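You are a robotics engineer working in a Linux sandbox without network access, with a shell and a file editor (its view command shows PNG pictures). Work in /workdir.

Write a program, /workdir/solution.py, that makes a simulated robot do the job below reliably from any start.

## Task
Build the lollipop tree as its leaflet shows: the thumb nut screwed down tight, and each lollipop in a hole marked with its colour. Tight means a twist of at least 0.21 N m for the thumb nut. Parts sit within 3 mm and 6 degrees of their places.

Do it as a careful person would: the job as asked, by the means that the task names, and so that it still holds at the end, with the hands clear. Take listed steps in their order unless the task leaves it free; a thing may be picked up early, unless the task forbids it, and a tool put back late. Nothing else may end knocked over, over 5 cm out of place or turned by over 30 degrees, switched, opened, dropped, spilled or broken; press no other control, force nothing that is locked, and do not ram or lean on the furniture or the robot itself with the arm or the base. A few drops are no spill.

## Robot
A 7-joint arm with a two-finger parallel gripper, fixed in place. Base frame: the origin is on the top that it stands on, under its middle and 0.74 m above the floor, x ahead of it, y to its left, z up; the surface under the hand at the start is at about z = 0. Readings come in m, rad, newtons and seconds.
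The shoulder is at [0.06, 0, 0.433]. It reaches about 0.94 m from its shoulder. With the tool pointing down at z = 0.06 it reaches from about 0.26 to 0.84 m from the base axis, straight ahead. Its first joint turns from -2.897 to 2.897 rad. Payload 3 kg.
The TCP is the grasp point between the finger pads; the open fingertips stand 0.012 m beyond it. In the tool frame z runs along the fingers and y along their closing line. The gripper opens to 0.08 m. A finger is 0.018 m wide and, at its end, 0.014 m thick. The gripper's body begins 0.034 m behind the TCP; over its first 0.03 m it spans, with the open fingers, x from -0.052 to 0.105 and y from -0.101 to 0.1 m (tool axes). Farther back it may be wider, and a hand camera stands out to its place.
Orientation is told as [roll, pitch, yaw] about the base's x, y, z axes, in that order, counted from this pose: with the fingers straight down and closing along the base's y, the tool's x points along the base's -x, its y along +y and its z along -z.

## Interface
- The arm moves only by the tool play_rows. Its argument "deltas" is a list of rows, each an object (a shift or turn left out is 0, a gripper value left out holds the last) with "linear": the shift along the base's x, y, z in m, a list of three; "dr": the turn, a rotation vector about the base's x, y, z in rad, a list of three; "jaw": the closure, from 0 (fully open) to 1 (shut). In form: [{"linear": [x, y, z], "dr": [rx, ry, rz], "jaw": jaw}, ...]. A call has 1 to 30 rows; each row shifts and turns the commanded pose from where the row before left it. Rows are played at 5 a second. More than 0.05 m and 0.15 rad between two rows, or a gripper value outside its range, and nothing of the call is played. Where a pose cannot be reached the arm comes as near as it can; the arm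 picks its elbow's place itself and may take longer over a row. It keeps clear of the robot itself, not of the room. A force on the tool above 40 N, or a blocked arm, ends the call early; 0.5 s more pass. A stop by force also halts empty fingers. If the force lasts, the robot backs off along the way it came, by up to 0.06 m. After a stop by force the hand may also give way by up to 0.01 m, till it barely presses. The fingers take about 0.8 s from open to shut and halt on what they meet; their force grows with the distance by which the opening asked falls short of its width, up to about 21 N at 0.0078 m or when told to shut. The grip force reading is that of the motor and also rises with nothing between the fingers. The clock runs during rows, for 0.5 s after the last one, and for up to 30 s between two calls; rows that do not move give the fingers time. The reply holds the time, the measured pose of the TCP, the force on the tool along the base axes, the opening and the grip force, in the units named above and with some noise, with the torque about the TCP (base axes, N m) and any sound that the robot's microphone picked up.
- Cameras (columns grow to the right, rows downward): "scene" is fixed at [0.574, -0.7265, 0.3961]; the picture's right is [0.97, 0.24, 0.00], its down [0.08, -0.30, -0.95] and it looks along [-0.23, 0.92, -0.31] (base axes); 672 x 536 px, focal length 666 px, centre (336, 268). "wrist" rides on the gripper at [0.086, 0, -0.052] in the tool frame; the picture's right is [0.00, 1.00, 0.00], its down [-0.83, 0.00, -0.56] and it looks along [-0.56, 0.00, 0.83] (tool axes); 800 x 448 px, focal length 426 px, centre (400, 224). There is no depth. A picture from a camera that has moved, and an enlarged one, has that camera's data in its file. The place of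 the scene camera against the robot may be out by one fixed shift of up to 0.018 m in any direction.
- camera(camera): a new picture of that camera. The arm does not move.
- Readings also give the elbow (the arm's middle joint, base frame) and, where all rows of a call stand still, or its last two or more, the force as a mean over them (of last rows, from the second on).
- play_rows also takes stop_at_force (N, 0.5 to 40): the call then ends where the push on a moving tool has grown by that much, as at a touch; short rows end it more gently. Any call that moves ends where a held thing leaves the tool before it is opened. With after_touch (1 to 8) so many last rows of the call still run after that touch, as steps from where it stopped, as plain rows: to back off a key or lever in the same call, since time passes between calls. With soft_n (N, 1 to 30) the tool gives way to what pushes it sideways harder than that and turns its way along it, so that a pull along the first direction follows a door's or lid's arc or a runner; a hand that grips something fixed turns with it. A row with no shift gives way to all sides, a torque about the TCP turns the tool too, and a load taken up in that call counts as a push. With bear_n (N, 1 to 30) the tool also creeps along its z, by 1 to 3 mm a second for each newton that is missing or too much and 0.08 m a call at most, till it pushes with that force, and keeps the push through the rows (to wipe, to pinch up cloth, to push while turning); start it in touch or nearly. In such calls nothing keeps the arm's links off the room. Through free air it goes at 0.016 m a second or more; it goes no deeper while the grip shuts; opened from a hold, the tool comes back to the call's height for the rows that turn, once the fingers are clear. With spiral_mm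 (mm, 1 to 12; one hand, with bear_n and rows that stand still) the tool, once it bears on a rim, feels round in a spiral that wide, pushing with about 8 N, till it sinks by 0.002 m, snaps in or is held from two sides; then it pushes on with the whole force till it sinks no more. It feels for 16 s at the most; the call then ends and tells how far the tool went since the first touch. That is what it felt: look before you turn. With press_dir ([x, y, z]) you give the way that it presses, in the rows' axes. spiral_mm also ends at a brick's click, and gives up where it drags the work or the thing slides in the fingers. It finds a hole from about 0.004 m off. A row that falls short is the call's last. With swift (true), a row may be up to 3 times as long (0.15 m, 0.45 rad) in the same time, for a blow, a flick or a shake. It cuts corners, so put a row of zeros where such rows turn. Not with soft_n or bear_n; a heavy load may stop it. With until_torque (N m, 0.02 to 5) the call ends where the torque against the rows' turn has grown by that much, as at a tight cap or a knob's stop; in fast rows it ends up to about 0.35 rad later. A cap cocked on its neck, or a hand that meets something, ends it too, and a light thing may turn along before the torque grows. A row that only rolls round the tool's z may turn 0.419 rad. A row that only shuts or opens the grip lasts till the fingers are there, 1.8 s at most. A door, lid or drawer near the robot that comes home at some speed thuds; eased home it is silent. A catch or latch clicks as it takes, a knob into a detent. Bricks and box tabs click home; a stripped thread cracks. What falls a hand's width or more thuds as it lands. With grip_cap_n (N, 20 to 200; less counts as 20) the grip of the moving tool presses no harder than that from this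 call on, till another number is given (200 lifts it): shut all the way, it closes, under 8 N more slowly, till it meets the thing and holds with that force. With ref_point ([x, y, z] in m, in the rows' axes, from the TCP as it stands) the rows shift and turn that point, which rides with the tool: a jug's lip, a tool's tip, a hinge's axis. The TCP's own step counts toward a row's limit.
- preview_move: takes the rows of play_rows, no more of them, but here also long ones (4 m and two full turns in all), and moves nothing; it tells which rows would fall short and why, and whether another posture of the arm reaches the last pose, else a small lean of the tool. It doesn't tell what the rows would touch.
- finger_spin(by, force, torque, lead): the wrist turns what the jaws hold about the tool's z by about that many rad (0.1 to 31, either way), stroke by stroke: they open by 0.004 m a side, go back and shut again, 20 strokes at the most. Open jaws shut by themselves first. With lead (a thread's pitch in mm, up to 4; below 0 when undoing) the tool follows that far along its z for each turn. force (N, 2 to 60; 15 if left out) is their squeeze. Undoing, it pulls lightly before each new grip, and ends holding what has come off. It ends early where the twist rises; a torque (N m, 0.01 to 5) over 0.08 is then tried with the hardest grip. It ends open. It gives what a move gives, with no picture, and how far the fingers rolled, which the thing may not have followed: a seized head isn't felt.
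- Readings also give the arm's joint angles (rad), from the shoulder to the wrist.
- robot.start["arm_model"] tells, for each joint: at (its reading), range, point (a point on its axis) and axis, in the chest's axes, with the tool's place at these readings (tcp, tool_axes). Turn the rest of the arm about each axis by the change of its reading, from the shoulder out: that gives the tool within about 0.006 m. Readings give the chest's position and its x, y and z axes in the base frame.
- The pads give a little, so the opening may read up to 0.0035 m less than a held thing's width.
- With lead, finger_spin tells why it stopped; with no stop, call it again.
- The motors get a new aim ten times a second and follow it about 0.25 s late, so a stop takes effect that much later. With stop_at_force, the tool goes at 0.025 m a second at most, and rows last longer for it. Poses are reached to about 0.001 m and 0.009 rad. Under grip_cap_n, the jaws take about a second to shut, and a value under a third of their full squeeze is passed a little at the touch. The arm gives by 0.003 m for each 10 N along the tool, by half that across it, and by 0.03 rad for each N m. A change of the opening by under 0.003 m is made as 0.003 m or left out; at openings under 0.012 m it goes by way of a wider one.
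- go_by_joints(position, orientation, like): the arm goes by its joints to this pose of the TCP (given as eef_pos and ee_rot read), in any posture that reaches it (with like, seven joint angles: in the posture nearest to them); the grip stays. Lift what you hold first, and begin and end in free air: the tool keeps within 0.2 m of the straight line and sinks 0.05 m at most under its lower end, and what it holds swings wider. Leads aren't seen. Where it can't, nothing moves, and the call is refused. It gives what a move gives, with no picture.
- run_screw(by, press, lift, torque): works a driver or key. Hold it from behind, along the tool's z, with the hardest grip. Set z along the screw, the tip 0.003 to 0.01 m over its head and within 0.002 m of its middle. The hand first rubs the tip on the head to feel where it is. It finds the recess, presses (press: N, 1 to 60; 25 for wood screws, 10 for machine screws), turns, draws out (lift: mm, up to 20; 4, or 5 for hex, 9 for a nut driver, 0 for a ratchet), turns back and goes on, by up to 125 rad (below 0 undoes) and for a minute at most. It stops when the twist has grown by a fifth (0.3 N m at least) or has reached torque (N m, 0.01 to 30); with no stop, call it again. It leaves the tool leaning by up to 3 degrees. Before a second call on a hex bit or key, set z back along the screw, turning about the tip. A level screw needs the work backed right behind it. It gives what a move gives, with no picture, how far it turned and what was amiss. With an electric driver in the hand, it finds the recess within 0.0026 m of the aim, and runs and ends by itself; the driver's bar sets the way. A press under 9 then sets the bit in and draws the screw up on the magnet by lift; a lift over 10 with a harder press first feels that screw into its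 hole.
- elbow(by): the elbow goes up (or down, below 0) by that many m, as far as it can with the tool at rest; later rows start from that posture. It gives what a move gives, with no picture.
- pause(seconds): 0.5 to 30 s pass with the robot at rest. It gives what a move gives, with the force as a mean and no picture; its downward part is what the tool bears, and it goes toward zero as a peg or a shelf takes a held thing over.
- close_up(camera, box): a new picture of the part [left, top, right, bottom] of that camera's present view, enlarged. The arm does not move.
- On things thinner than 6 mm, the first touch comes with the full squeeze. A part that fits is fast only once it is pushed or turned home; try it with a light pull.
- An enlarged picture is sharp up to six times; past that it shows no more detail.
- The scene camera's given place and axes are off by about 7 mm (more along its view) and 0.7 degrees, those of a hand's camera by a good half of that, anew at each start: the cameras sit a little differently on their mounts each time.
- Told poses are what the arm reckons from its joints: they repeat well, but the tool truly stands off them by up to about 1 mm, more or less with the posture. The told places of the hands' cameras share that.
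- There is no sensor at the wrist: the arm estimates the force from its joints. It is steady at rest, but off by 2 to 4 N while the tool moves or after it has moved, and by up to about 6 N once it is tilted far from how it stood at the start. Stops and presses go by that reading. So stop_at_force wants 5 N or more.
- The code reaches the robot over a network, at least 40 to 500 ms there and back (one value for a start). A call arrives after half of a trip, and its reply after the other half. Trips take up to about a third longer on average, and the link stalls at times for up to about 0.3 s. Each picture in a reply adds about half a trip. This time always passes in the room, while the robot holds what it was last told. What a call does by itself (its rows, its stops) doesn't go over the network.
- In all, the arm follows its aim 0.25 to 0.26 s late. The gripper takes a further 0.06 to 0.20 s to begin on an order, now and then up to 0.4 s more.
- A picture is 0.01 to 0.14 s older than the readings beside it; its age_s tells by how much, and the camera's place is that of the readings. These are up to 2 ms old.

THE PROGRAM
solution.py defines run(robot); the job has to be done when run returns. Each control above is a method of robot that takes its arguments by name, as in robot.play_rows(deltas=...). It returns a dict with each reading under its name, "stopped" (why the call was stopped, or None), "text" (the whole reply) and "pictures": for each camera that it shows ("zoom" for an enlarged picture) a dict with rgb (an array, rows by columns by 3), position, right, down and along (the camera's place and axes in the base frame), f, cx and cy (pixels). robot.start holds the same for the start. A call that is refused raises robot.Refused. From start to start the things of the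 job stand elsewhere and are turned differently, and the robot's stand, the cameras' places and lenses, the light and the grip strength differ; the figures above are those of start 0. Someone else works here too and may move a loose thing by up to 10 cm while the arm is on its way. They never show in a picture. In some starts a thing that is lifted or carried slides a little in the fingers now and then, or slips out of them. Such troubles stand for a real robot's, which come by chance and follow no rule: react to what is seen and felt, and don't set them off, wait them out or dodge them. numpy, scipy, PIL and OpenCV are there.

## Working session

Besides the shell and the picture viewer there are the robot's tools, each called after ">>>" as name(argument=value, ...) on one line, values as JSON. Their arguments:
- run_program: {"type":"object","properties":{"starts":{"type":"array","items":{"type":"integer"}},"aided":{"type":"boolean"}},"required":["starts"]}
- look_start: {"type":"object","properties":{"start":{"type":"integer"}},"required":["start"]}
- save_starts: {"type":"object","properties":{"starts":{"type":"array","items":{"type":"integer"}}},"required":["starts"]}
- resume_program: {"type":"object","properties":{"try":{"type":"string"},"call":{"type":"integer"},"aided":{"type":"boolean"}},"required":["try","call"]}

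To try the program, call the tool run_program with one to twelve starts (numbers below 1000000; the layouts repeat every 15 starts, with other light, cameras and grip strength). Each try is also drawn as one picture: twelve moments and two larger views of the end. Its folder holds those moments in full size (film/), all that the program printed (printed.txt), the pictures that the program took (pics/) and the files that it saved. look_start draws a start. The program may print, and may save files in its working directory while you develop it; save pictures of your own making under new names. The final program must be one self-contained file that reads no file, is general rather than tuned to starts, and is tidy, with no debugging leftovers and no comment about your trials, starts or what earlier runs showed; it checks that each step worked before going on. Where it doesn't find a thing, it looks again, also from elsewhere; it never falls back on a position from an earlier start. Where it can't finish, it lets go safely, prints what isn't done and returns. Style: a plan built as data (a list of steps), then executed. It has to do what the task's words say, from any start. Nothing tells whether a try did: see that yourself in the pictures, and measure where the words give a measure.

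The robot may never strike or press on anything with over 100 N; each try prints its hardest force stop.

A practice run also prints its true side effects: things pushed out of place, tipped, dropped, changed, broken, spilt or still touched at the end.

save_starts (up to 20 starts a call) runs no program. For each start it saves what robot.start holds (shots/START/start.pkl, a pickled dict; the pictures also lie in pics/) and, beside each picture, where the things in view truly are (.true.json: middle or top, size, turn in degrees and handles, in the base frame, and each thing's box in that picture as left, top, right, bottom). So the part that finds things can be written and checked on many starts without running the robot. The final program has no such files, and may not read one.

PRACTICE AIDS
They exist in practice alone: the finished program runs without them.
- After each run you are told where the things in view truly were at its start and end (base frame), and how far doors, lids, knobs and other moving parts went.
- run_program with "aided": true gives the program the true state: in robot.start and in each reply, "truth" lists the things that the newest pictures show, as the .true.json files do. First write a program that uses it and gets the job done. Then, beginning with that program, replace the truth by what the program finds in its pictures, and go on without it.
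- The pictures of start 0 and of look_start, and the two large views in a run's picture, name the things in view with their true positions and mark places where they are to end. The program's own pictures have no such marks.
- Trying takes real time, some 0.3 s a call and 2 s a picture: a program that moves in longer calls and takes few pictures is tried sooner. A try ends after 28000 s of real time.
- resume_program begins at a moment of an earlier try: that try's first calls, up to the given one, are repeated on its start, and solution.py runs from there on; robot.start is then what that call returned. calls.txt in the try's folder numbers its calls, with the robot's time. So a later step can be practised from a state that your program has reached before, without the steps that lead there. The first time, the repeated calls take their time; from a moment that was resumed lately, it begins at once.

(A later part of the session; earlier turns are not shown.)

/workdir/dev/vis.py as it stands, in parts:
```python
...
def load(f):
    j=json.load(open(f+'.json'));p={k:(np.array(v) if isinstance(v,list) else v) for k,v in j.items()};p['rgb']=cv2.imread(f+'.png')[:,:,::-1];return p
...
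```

View /workdir/dev/t.png

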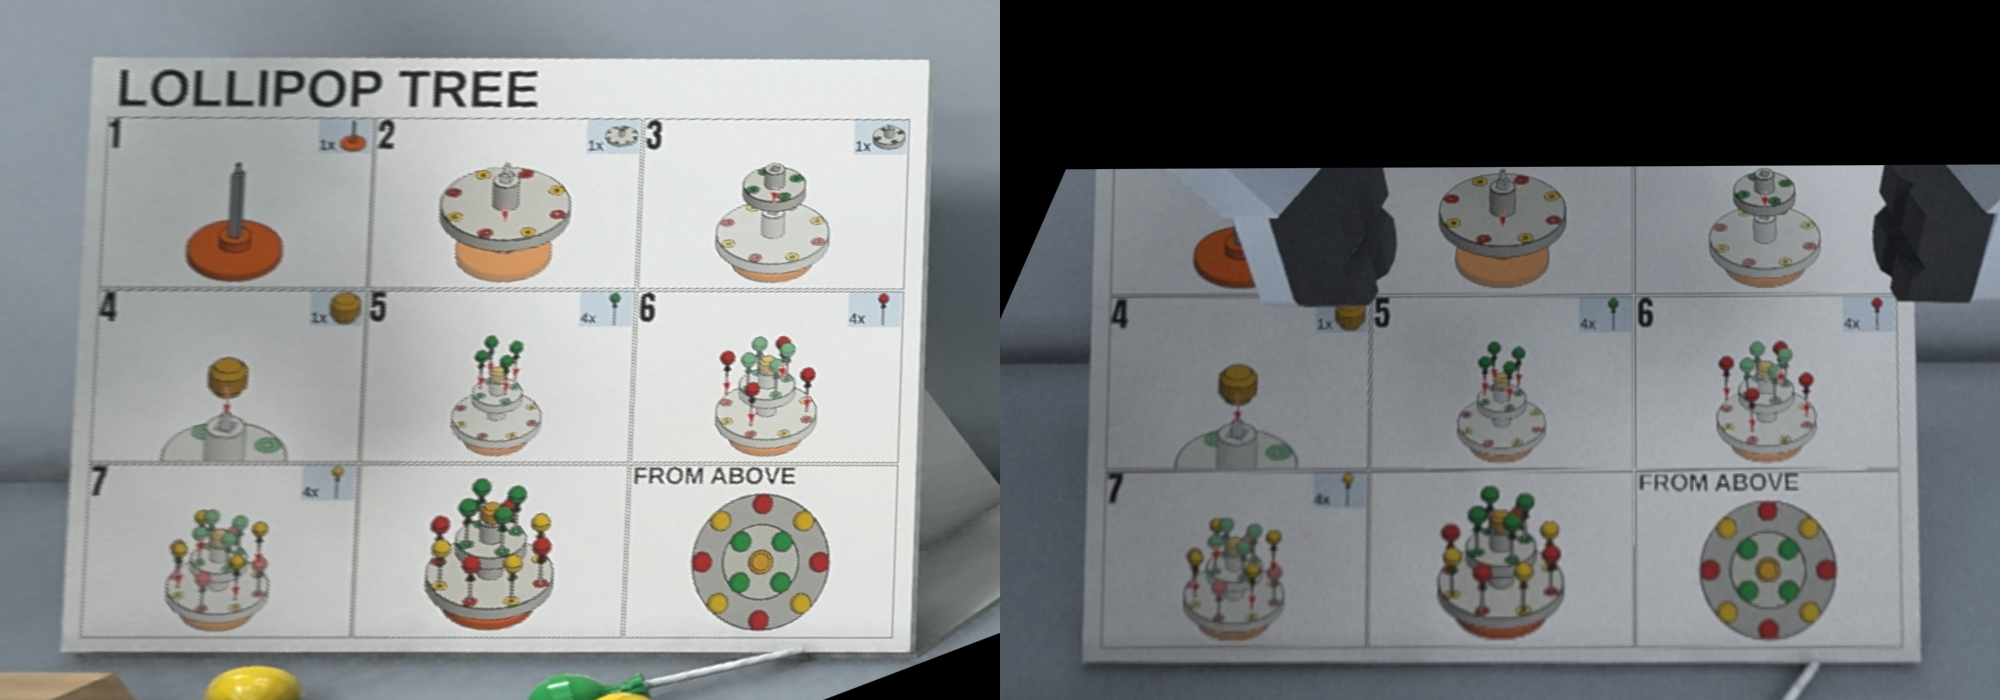

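```bash
mkdir -p /workdir/src; cd /workdir; cat > src/a_head.py <<'E'
"""Builds the lollipop tree: two tiers on the post, the thumb nut, then twelve lollipops."""
import itertools
from dataclasses import dataclass, field, replace

import cv2
import numpy as np
from scipy import ndimage
from scipy.optimize import least_squares
from scipy.spatial.transform import Rotation

UP = np.array([0.0, 0.0, 1.0])
rad = np.radians


class Trouble(Exception):
    """An attempt did not work out."""


# ---------------------------------------------------------------- the kit (metres)

FOOT_RADIUS, FOOT_THICKNESS, COLLAR_RADIUS, COLLAR_TOP = 0.066, 0.016, 0.022, 0.035
POST_SIDE, POST_SHOULDER, STUD_TOP = 0.014, 0.141, 0.158
DISC_THICKNESS, MARK_RADIUS, SINK_RADIUS = 0.018, 0.010, 0.004
NUT_RADIUS, NUT_HEIGHT, NUT_SEAT, THREAD_PITCH_MM = 0.016, 0.026, 0.145, 1.25
HEAD_RADIUS, BELT_RADIUS, STICK_RADIUS, STICK_REACH = 0.0127, 0.0134, 0.002, 0.0805
HOLE_DEPTH = 0.015
BLOCK_LENGTH, BLOCK_HEIGHT = 0.22, 0.028
SHEET_WIDTH, SHEET_LENGTH, SHEET_SLOPE, SHEET_DEPTH = 0.42, 0.297, rad(62), 0.195


@dataclass(frozen=True)
class TierKind:
    radius: float
    height: float
    hub: float
    ring: float
    seat: float
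    marks: tuple  # colour and angle from a flat of the square bore


TIERS = {
    "large tier": TierKind(0.09, 0.06, 0.017, 0.077, 0.035,
                           tuple(("yellow" if k % 2 else "red", k * np.pi / 4) for k in range(8))),
    "small tier": TierKind(0.05, 0.05, 0.016, 0.036, 0.095,
                           tuple(("green", k * np.pi / 4) for k in (1, 3, 5, 7))),
}


# ---------------------------------------------------------------- small geometry

def norm(v):
    return np.linalg.norm(v, axis=-1)


def unit(v):
    return v / norm(v)[..., None]


def heading(angle):
    return np.stack([np.cos(angle), np.sin(angle), np.zeros_like(angle)], -1)


def bearing(v):
    return np.arctan2(v[..., 1], v[..., 0])


def wrap(angle, period=2 * np.pi):
    return (angle + period / 2) % period - period / 2


def at_height(point, z):
    return np.array([point[0], point[1], z])


def turn_about(axis, angle):
    angle = np.asarray(angle, float)
    i, j = (axis + 1) % 3, (axis + 2) % 3
    matrix = np.zeros(angle.shape + (3, 3))
    matrix[..., axis, axis] = 1
    matrix[..., i, i] = matrix[..., j, j] = np.cos(angle)
    matrix[..., j, i] = np.sin(angle)
    matrix[..., i, j] = -matrix[..., j, i]
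    return matrix


def rx(angle):
    return turn_about(0, angle)


def ry(angle):
    return turn_about(1, angle)


def rz(angle):
    return turn_about(2, angle)


def turned(vector):
    return Rotation.from_rotvec(vector).as_matrix()


def turn_between(start, end):
    return Rotation.from_matrix(end @ np.swapaxes(start, -1, -2)).as_rotvec()


def swing(a, b):
    """The least rotation that takes unit vector a to unit vector b."""
    axis = np.cross(a, b)
    return turned(axis / np.maximum(norm(axis), 1e-9)[..., None]
                  * np.arctan2(norm(axis), (a * b).sum(-1))[..., None])


def grid(*axes):
    return [a.ravel() for a in np.meshgrid(*axes, indexing="ij")]


E
cat > src/b_arm.py <<'E'
# ---------------------------------------------------------------- the arm's kinematics

DOWN = np.diag([-1.0, 1.0, -1.0])
SHOULDER = np.array([0.06, 0.0, 0.433])
UPPER_ARM, FOREARM, ELBOW_OFFSET, WRIST_OFFSET, TOOL_LENGTH = 0.316, 0.384, 0.0825, 0.088, 0.207
LINKS = ((0, 0, 0), (0, 0, -1), (0, UPPER_ARM, 1), (ELBOW_OFFSET, 0, 1),
         (-ELBOW_OFFSET, FOREARM, -1), (0, 0, 1), (WRIST_OFFSET, 0, 1))
JOINT_SIGN = np.array([1, 1, 1, -1, 1, -1, 1.0])
JOINT_ZERO = np.array([0, 0, 0, 0, 0, np.pi, np.pi / 4])
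JOINT_LOW = np.array([-2.862, -1.727, -2.862, 0.5, -2.862, -0.575, -3.647])
JOINT_HIGH = np.array([2.862, 1.727, 2.862, 3.036, 2.862, 3.124, 2.076])
FLANGE_TURN = 0.75 * np.pi


def link_frames(q):
    """Place and axes of the seven links and of the tool, for any number of postures."""
    angles = np.asarray(q, float) * JOINT_SIGN + JOINT_ZERO
    axes = np.broadcast_to(np.eye(3), angles.shape[:-1] + (3, 3))
    place, frames = SHOULDER, []
    for k, (across, along, twist) in enumerate(LINKS):
        place = place + across * axes[..., 0]
        axes = axes @ rx(twist * np.pi / 2)
        place = place + along * axes[..., 2]
        axes = axes @ rz(angles[..., k])
        frames.append((place, axes))
    return frames + [(place + TOOL_LENGTH * axes[..., 2], axes @ rz(FLANGE_TURN))]


def tool_pose(q):
    return link_frames(q)[-1]


def joint_room(q):
    return np.minimum(q - JOINT_LOW, JOINT_HIGH - q).min(-1)


def inverse_kinematics(places, axes, samples=48):
    """Postures that reach the tool poses, over a sweep of the last joint, and whose pose each is."""
    last = np.linspace(JOINT_LOW[6] + 0.08, JOINT_HIGH[6] - 0.08, samples) + JOINT_ZERO[6]
    owner, t7 = grid(np.arange(len(places)), last)
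    link6 = axes[owner] @ rz(-FLANGE_TURN - t7) @ rx(-np.pi / 2)
    to_shoulder = SHOULDER - places[owner] + TOOL_LENGTH * axes[owner, :, 2] + WRIST_OFFSET * link6[..., 0]
    upper, fore = np.hypot(ELBOW_OFFSET, UPPER_ARM), np.hypot(ELBOW_OFFSET, FOREARM)
    cosine = (upper ** 2 + fore ** 2 - norm(to_shoulder) ** 2) / (2 * upper * fore)
    t4 = (np.arccos(np.clip(cosine, -1, 1)) + np.arctan2(-UPPER_ARM, -ELBOW_OFFSET)
          - np.arctan2(FOREARM, -ELBOW_OFFSET))
    x4 = ELBOW_OFFSET * (1 - np.cos(t4)) - UPPER_ARM * np.sin(t4)
    y4 = ELBOW_OFFSET * np.sin(t4) - UPPER_ARM * np.cos(t4) - FOREARM
    v6 = np.einsum("nji,nj->ni", link6, to_shoulder)
    keep = (np.abs(cosine) < 1) & (np.abs(v6[:, 2]) < np.abs(x4))
    owner, t7, link6, t4, x4, y4, v6 = (a[keep] for a in (owner, t7, link6, t4, x4, y4, v6))
    first, found = np.arcsin(v6[:, 2] / x4), []
    for t5 in (first, wrap(np.pi - first)):
        t6 = (np.arctan2(y4, x4 * np.cos(t5)) - bearing(v6) + 1) % (2 * np.pi) - 1
        link3 = link6 @ rz(-t6) @ ry(-t5) @ rz(-t4) @ rx(-np.pi / 2)
        t1, t2 = bearing(link3[:, :, 2]), np.arccos(np.clip(link3[:, 2, 2], -1, 1))
        t3 = np.arctan2(link3[:, 2, 1], -link3[:, 2, 0])
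        for shoulder in ((t1, t2, t3), (wrap(t1 + np.pi), -t2, wrap(t3 + np.pi))):
            found.append(np.stack([*shoulder, t4, t5, t6, t7], -1))
    q = (np.concatenate(found) - JOINT_ZERO) * JOINT_SIGN
    keep = joint_room(q) > 0.01
    return q[keep], np.tile(owner, 4)[keep]


def settle(q, place, axes):
    """The posture near q that reaches a nearby tool pose, as the arm would track it, or None."""
    q = np.array(q, float)
    for _ in range(12):
        frames = link_frames(q)
        error = np.concatenate([place - frames[-1][0], 0.3 * turn_between(frames[-1][1], axes)])
        if norm(error) < 1e-4:
            return q
        spins = np.array([f[1][:, 2] for f in frames[:7]]) * JOINT_SIGN[:, None]
        levers = frames[-1][0] - np.array([f[0] for f in frames[:7]])
        jacobian = np.hstack([np.cross(spins, levers), 0.3 * spins]).T
        jacobian[:, np.minimum(q - JOINT_LOW, JOINT_HIGH - q) < 0.005] *= 0.05
        step = jacobian.T @ np.linalg.solve(jacobian @ jacobian.T + 1e-5 * np.eye(6), error)
        q = np.clip(q + step / max(1.0, np.abs(step).max() / 0.3), JOINT_LOW, JOINT_HIGH)
    return None


def track(q, places, axes):
    """Postures along straight tool moves through the places, or None where the arm cannot follow."""
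    postures, here = [np.array(q, float)], tool_pose(q)[0]
    for there in places:
        for place in np.linspace(here, there, int(norm(there - here) / 0.012) + 2)[1:]:
            q = settle(postures[-1], place, axes)
            if q is None or np.abs(q - postures[-1]).max() > 0.25:
                return None
            postures.append(q)
        here = there
    return np.array(postures)


def awkwardness(q):
    """A cost that grows near joint limits, with a stretched or swung-out elbow and a flipped wrist."""
    room = np.minimum(q - JOINT_LOW, JOINT_HIGH - q)
    return ((np.maximum(0, 1 - room / 0.3) ** 2).sum(-1) + 0.12 * q[..., 2] ** 2 + 0.04 * q[..., 4] ** 2
            + np.maximum(0, 0.9 - q[..., 3]))


# ---------------------------------------------------------------- shapes and clearances

def span(x, y, z, axes=np.eye(3)):
    """A box from its extents: middle, half sizes and axes."""
    extents = np.array([x, y, z], float)
    return extents.mean(1), np.abs(extents[:, 1] - extents[:, 0]) / 2, axes


def box_edges(box, step):
    middle, half, axes = box
    points = [np.insert(np.array(corner, float), k, t)
              for k in range(3) for corner in itertools.product((-1, 1), repeat=2)
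              for t in np.linspace(-1, 1, int(2 * half[k] / step) + 2)]
    return middle + (np.unique(points, axis=0) * half) @ axes.T


def balls_at(points, radius):
    points = np.reshape(points, (-1, 3))
    return np.column_stack([points, np.broadcast_to(radius, len(points))])


def ball_ring(middle, radius, size, step):
    angles = np.linspace(0, 2 * np.pi, int(2 * np.pi * radius / step) + 1, endpoint=False)
    return balls_at(middle + radius * heading(angles), size)


def box_distance(points, box):
    """Signed distance to a box; points are columns."""
    middle, half, axes = (np.float32(a) for a in box)
    over = np.abs(axes.T @ points - (middle @ axes)[:, None]) - half[:, None]
    return np.sqrt((np.maximum(over, 0) ** 2).sum(0)) + np.minimum(over.max(0), 0)


def drum_distance(points, drum):
    """Signed distance to an upright cylinder; points are columns."""
    x, y, radius, bottom, top = np.float32(drum)
    side = np.sqrt((points[0] - x) ** 2 + (points[1] - y) ** 2) - radius
    end = np.abs(points[2] - (bottom + top) / 2) - (top - bottom) / 2
    return np.sqrt(np.maximum(side, 0) ** 2 + np.maximum(end, 0) ** 2) + np.minimum(np.maximum(side, end), 0)


def columns(points):
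    return np.ascontiguousarray(np.reshape(points, (-1, 3)).T, np.float32)


def carried(places, axes, points):
    """Points given in a frame, for each of that frame's poses."""
    return places[..., None, :] + points @ np.swapaxes(axes, -1, -2)


@dataclass
class Shape:
    """Bulky parts as boxes and upright cylinders; thin parts and edges as balls."""
    boxes: list = field(default_factory=list)
    drums: list = field(default_factory=list)
    balls: np.ndarray = field(default_factory=lambda: np.zeros((0, 4)))

    def __add__(self, other):
        return Shape(self.boxes + other.boxes, self.drums + other.drums, np.vstack([self.balls, other.balls]))

    def around(self, point, reach):
        column = columns(point)
        return Shape([b for b in self.boxes if box_distance(column, b)[0] < reach],
                     [d for d in self.drums if drum_distance(column, d)[0] < reach],
                     self.balls[norm(self.balls[:, :3] - point) < reach])

    def solid_distance(self, points):
        column = columns(points)
        least = np.ones(column.shape[1], np.float32)
        for box in self.boxes:
            least = np.minimum(least, box_distance(column, box))
        for drum in self.drums:
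            least = np.minimum(least, drum_distance(column, drum))
        return least.reshape(np.shape(points)[:-1])

    def distance(self, points):
        least = self.solid_distance(points)
        if len(self.balls):
            column, middles = columns(points), np.float32(self.balls[:, :3])
            squares = (middles ** 2).sum(1)[:, None] - 2 * middles @ column + (column ** 2).sum(0)
            gaps = np.sqrt(np.maximum(squares, 0)) - np.float32(self.balls[:, 3:])
            least = np.minimum(least, gaps.min(0).reshape(least.shape))
        return least


HAND_BOXES = (
    span((-0.021, 0.021), (-0.102, 0.102), (-0.05, -0.034)),
    span((-0.027, 0.027), (-0.103, 0.103), (-0.07, -0.05)),
    span((-0.032, 0.032), (-0.103, 0.103), (-0.106, -0.07)),
    span((-0.033, 0.033), (-0.092, 0.102), (-0.145, -0.106)),
    span((-0.052, -0.02), (-0.016, 0.016), (-0.081, -0.044)),
    span((0.03, 0.08), (-0.005, 0.005), (-0.096, -0.074)),
    span((0.078, 0.104), (-0.013, 0.013), (-0.078, -0.052), ry(rad(-34.2))),
)
HAND_POINTS = np.vstack([box_edges(box, 0.035) for box in HAND_BOXES])
HAND_MARGIN, ARM_MARGIN = 0.002, 0.012
FINGER_REACH = 0.012
LINK_BALLS = {
    2: np.array([(0, 0, -0.1, 0.06), (0.08, 0.06, 0, 0.058), (0.08, 0.02, 0, 0.058)]),
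    3: np.array([(0, 0, 0.02, 0.058), (0, 0, 0.06, 0.058), (-0.08, 0.095, 0, 0.06)]),
    4: np.array([(0, 0, -0.22, 0.06), (0, 0.04, -0.18, 0.052), (0, 0.08, -0.13, 0.036),
                 (0, 0.085, -0.08, 0.036), (0, 0.055, 0, 0.058), (0, 0.08, 0, 0.055)]),
    5: np.array([(0, 0, 0, 0.058), (0.044, 0, 0, 0.056), (0.088, 0.035, 0, 0.054), (0.088, -0.015, 0, 0.054)]),
    6: np.array([(0, 0, 0.075, 0.048)]),
}
PLATE = span((-0.197, 0.148), (-0.131, 0.214), (0.064, 0.1))
PLATE_RIM = box_edges(PLATE, 0.012)
STAND = Shape([PLATE, span((-0.095, 0.07), (-0.098, 0.096), (0.1, 0.125))],
              [(0, 0, 0.125, 0, 0.064), (0.06, 0, 0.076, 0.1, 0.17), (0.0, 0, 0.09, 0.1, 0.19),
               (0.06, 0, 0.066, 0.17, 0.24), (0.06, 0, 0.06, 0.24, 0.433)],
              balls_at(PLATE_RIM[PLATE_RIM[:, 0] > -0.1], 0.0))
POLE = Shape(drums=[(-0.162, 0.169, 0.045, 0.1, 1.6)])


def finger_boxes(gap):
    return [box for side in (1, -1) for box in (
        span((-0.009, 0.009), (side * gap / 2, side * (gap / 2 + 0.0145)), (-0.012, FINGER_REACH)),
        span((-0.0105, 0.0105), (side * (gap / 2 + 0.005), side * (gap / 2 + 0.026)), (-0.034, -0.014)))]


def hand_clearance(room, places, axes, gap):
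    """Least distance of the hand from the room and the table, for many tool poses."""
    least = np.ones(len(places))
    local = (room.balls[:, :3] - places[:, None]) @ axes
    fingers = finger_boxes(gap)
    finger_points = np.vstack([box_edges(box, 0.013) for box in fingers])
    for boxes, points, margin in ((HAND_BOXES, HAND_POINTS, HAND_MARGIN), (fingers, finger_points, 0.0)):
        world = carried(places, axes, points)
        gaps = np.minimum(room.solid_distance(world), world[..., 2]).min(1)
        if len(room.balls):
            gaps = np.minimum(gaps, (Shape(list(boxes)).solid_distance(local) - room.balls[:, 3]).min(1))
        least = np.minimum(least, gaps - margin)
    return least


def load_clearance(room, places, axes, load):
    """Least distance from the room of what the hand carries (balls in the tool's frame)."""
    return (room.distance(carried(places, axes, load[:, :3])) - load[:, 3]).min(1)


def arm_clearance(room, q):
    """Least distance of the arm's links from the room, and of its wrist and hand from its own body."""
    frames = link_frames(q)
    middles = np.concatenate([carried(*frames[k], b[:, :3]) for k, b in LINK_BALLS.items()], 1)
    radii = np.concatenate([b[:, 3] for b in LINK_BALLS.values()])
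    gaps = np.minimum((room + POLE).distance(middles), middles[..., 2]) - radii - ARM_MARGIN
    outer = len(LINK_BALLS[2]) + len(LINK_BALLS[3])
    points = np.concatenate([middles[:, outer:], carried(*frames[-1], HAND_POINTS[::3])], 1)
    sizes = np.concatenate([radii[outer:], np.full(len(HAND_POINTS[::3]), 0.006)])
    own, offsets = STAND.solid_distance(points), points - SHOULDER
    for link, low, high in ((1, -0.07, 0.07), (2, 0.0, 0.15)):
        axis = frames[link][1][:, None, :, 2]
        along = np.clip((offsets * axis).sum(-1), low, high)
        own = np.minimum(own, norm(offsets - along[..., None] * axis) - 0.06)
    return gaps.min(1), (own - sizes).min(1)


def clearance(room, q, gap, load=None):
    """Least distance of the whole arm, and its load, from everything."""
    places, axes = tool_pose(q)
    gaps, own = arm_clearance(room, q)
    least = np.minimum(np.minimum(gaps, 3 * own), hand_clearance(room + STAND + POLE, places, axes, gap))
    if load is not None:
        lowest = (carried(places, axes, load[:, :3])[..., 2] - load[:, 3]).min(1)
        least = np.minimum(least, np.minimum(lowest, load_clearance(room + STAND + POLE, places, axes, load)))
    return least


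def best_postures(room, places, axes, near=None):
    """For each tool pose the handiest clear posture and its cost (infinite where there is none)."""
    q, owner = inverse_kinematics(places, axes)
    best, costs = np.zeros((len(places), 7)), np.full(len(places), np.inf)
    cost = awkwardness(q) + (0 if near is None else 0.12 * np.abs(q - near).max(1))
    order = np.lexsort((cost, owner))
    rank = np.arange(len(order)) - np.searchsorted(owner[order], owner[order])
    for low, high in ((0, 4), (4, 16), (16, 200)):
        batch = order[(rank >= low) & (rank < high) & np.isinf(costs[owner[order]])]
        if len(batch):
            gaps, own = arm_clearance(room, q[batch])
            total = cost[batch] + np.maximum(0, 1 - gaps / 0.03) ** 2 + 2 * np.maximum(0, 1 - own / 0.03) ** 2
            for k in np.flatnonzero((gaps > 0) & (own > 0.003)):
                if total[k] < costs[owner[batch[k]]]:
                    costs[owner[batch[k]]], best[owner[batch[k]]] = total[k], q[batch[k]]
    return best, costs


def find_route(room, start, goal, gap, load=None):
    """Postures between which straight joint moves stay clear, the goal last; None if there are none."""
    ends = np.array([start, goal])
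    end_room = np.minimum(clearance(room, ends, gap, load), 0.025) - 0.002

    def clear(a, b):
        q = np.linspace(a, b, int(np.abs(b - a).max() / 0.035) + 3)
        places = tool_pose(q)[0]
        if (places[:, 2].min() < places[[0, -1], 2].min() - 0.03
                or norm(places - np.linspace(places[0], places[-1], len(q))).max() > 0.15):
            middle = (a + b) / 2
            return [middle] if np.abs(b - a).max() > 0.4 and clear(a, middle) == clear(middle, b) == [] else None
        from_ends = np.abs(q[:, None] - ends).max(-1)
        needed = np.minimum(0.025, (end_room + 0.04 * np.maximum(0, from_ends - 0.1)).min(1))
        for part in (slice(3, None, 6), slice(None)):
            if len(q[part]) and (clearance(room, q[part], gap, load) < needed[part]).any():
                return None
        return []

    direct = clear(start, goal)
    if direct is not None:
        return direct + [goal]
    rng, nodes = np.random.default_rng(0), [start, goal]
    for q in ends:
        place, axes = tool_pose(q)
        for rise in (0.06, 0.14, 0.24):
            path = track(q, [place + rise * UP], axes)
            nodes += [] if path is None else [path[-1]]
    blocked, edges = {(0, 1)}, {}
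    for spread in (0.3, 0.5, 0.8, 1.1):
        trial = start + rng.uniform(0, 1, (150, 1)) * (goal - start) + rng.normal(0, spread, (150, 7))
        trial[:, 1] -= rng.uniform(0, 0.6, len(trial))
        trial = np.clip(trial, JOINT_LOW + 0.1, JOINT_HIGH - 0.1)
        trial = trial[(tool_pose(trial)[0][:, 2] > 0.2) & (clearance(room, trial, gap, load) > 0.04)]
        nodes += list(trial[:30])
        steps = np.array(nodes)[:, None] - np.array(nodes)
        lengths = np.abs(steps).max(-1) + 0.2 * norm(steps) + 0.5
        for _ in range(120):
            for i, j in blocked:
                lengths[i, j] = lengths[j, i] = np.inf
            chain = shortest_chain(lengths)
            if chain is None:
                break
            for i, j in zip(chain, chain[1:]):
                if (i, j) not in edges:
                    edges[i, j] = clear(nodes[i], nodes[j])
                if edges[i, j] is None:
                    blocked.add((i, j))
                    break
            else:
                return [q for i, j in zip(chain, chain[1:]) for q in edges[i, j] + [nodes[j]]]
    return None


def shortest_chain(lengths):
    """The cheapest chain of nodes from node 0 to node 1."""
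    cost, before = lengths[0].copy(), np.zeros(len(lengths), int)
    for _ in range(5):
        through = cost[:, None] + lengths
        better = through.min(0) < cost
        cost[better], before[better] = through.min(0)[better], through.argmin(0)[better]
    if np.isinf(cost[1]):
        return None
    chain = [1]
    while chain[0] != 0:
        chain.insert(0, before[chain[0]])
    return chain


E
cat > dev/build.sh <<'E'
#!/bin/bash
cat /workdir/src/[a-z]_*.py > /workdir/dev/main.py
E
chmod +x dev/build.sh; dev/build.sh; cd dev; python3 -c "
from main import *
import time
rng=np.random.default_rng(0);q=rng.uniform(JOINT_LOW,JOINT_HIGH,(500,7));p,R=tool_pose(q)
t=time.time();s,o=inverse_kinematics(p,R);print(time.time()-t,len(s));pp,RR=tool_pose(s);print(np.abs(pp-p[o]).max(),np.abs(RR-R[o]).max())
t=time.time();b,c=best_postures(Shape(),p,R);print(time.time()-t,np.isfinite(c).mean())
t=time.time();c=clearance(Shape(),q,.04);print(time.time()-t)
print(arm_clearance(Shape(),np.array([[1.4, -0.983, -1.101, 3.03, -1.04, 1.042, -0.716],[1.274, -1.269, -1.133, 3.004, -1.094, 1.332, -0.852]])))
g=q[c>.03];t=time.time()
for i in range(10): r=find_route(Shape(),g[i],g[i+10],.04);print(None if r is None else len(r),end=' ')
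print(time.time()-t)
"
```

```text
0.08099365234375 19276
1.1879386363489175e-14 3.302913498259841e-14
0.16823387145996094 0.886
0.04270434379577637
(array([0.24142406, 0.26691511]), array([0.00291322, 0.00174081]))
3 None Traceback (most recent call last):
  File "<string>", line 10, in <module>
    for i in range(10): r=find_route(Shape(),g[i],g[i+10],.04);print(None if r is None else len(r),end=' ')
                          ~~~~~~~~~~^^^^^^^^^^^^^^^^^^^^^^^^^^
  File "/workdir/dev/main.py", line 423, in find_route
    direct = clear(start, goal)
  File "/workdir/dev/main.py", line 415, in clear
    return [middle] if np.abs(b - a).max() > 0.4 and clear(a, middle) == clear(middle, b) == [] else None
                                                     ^^^^^^^^^^^^^^^^^^^^^^^^^^^^^^^^^^^^^^^^^^
ValueError: The truth value of an array with more than one element is ambiguous. Use a.any() or a.all()
```

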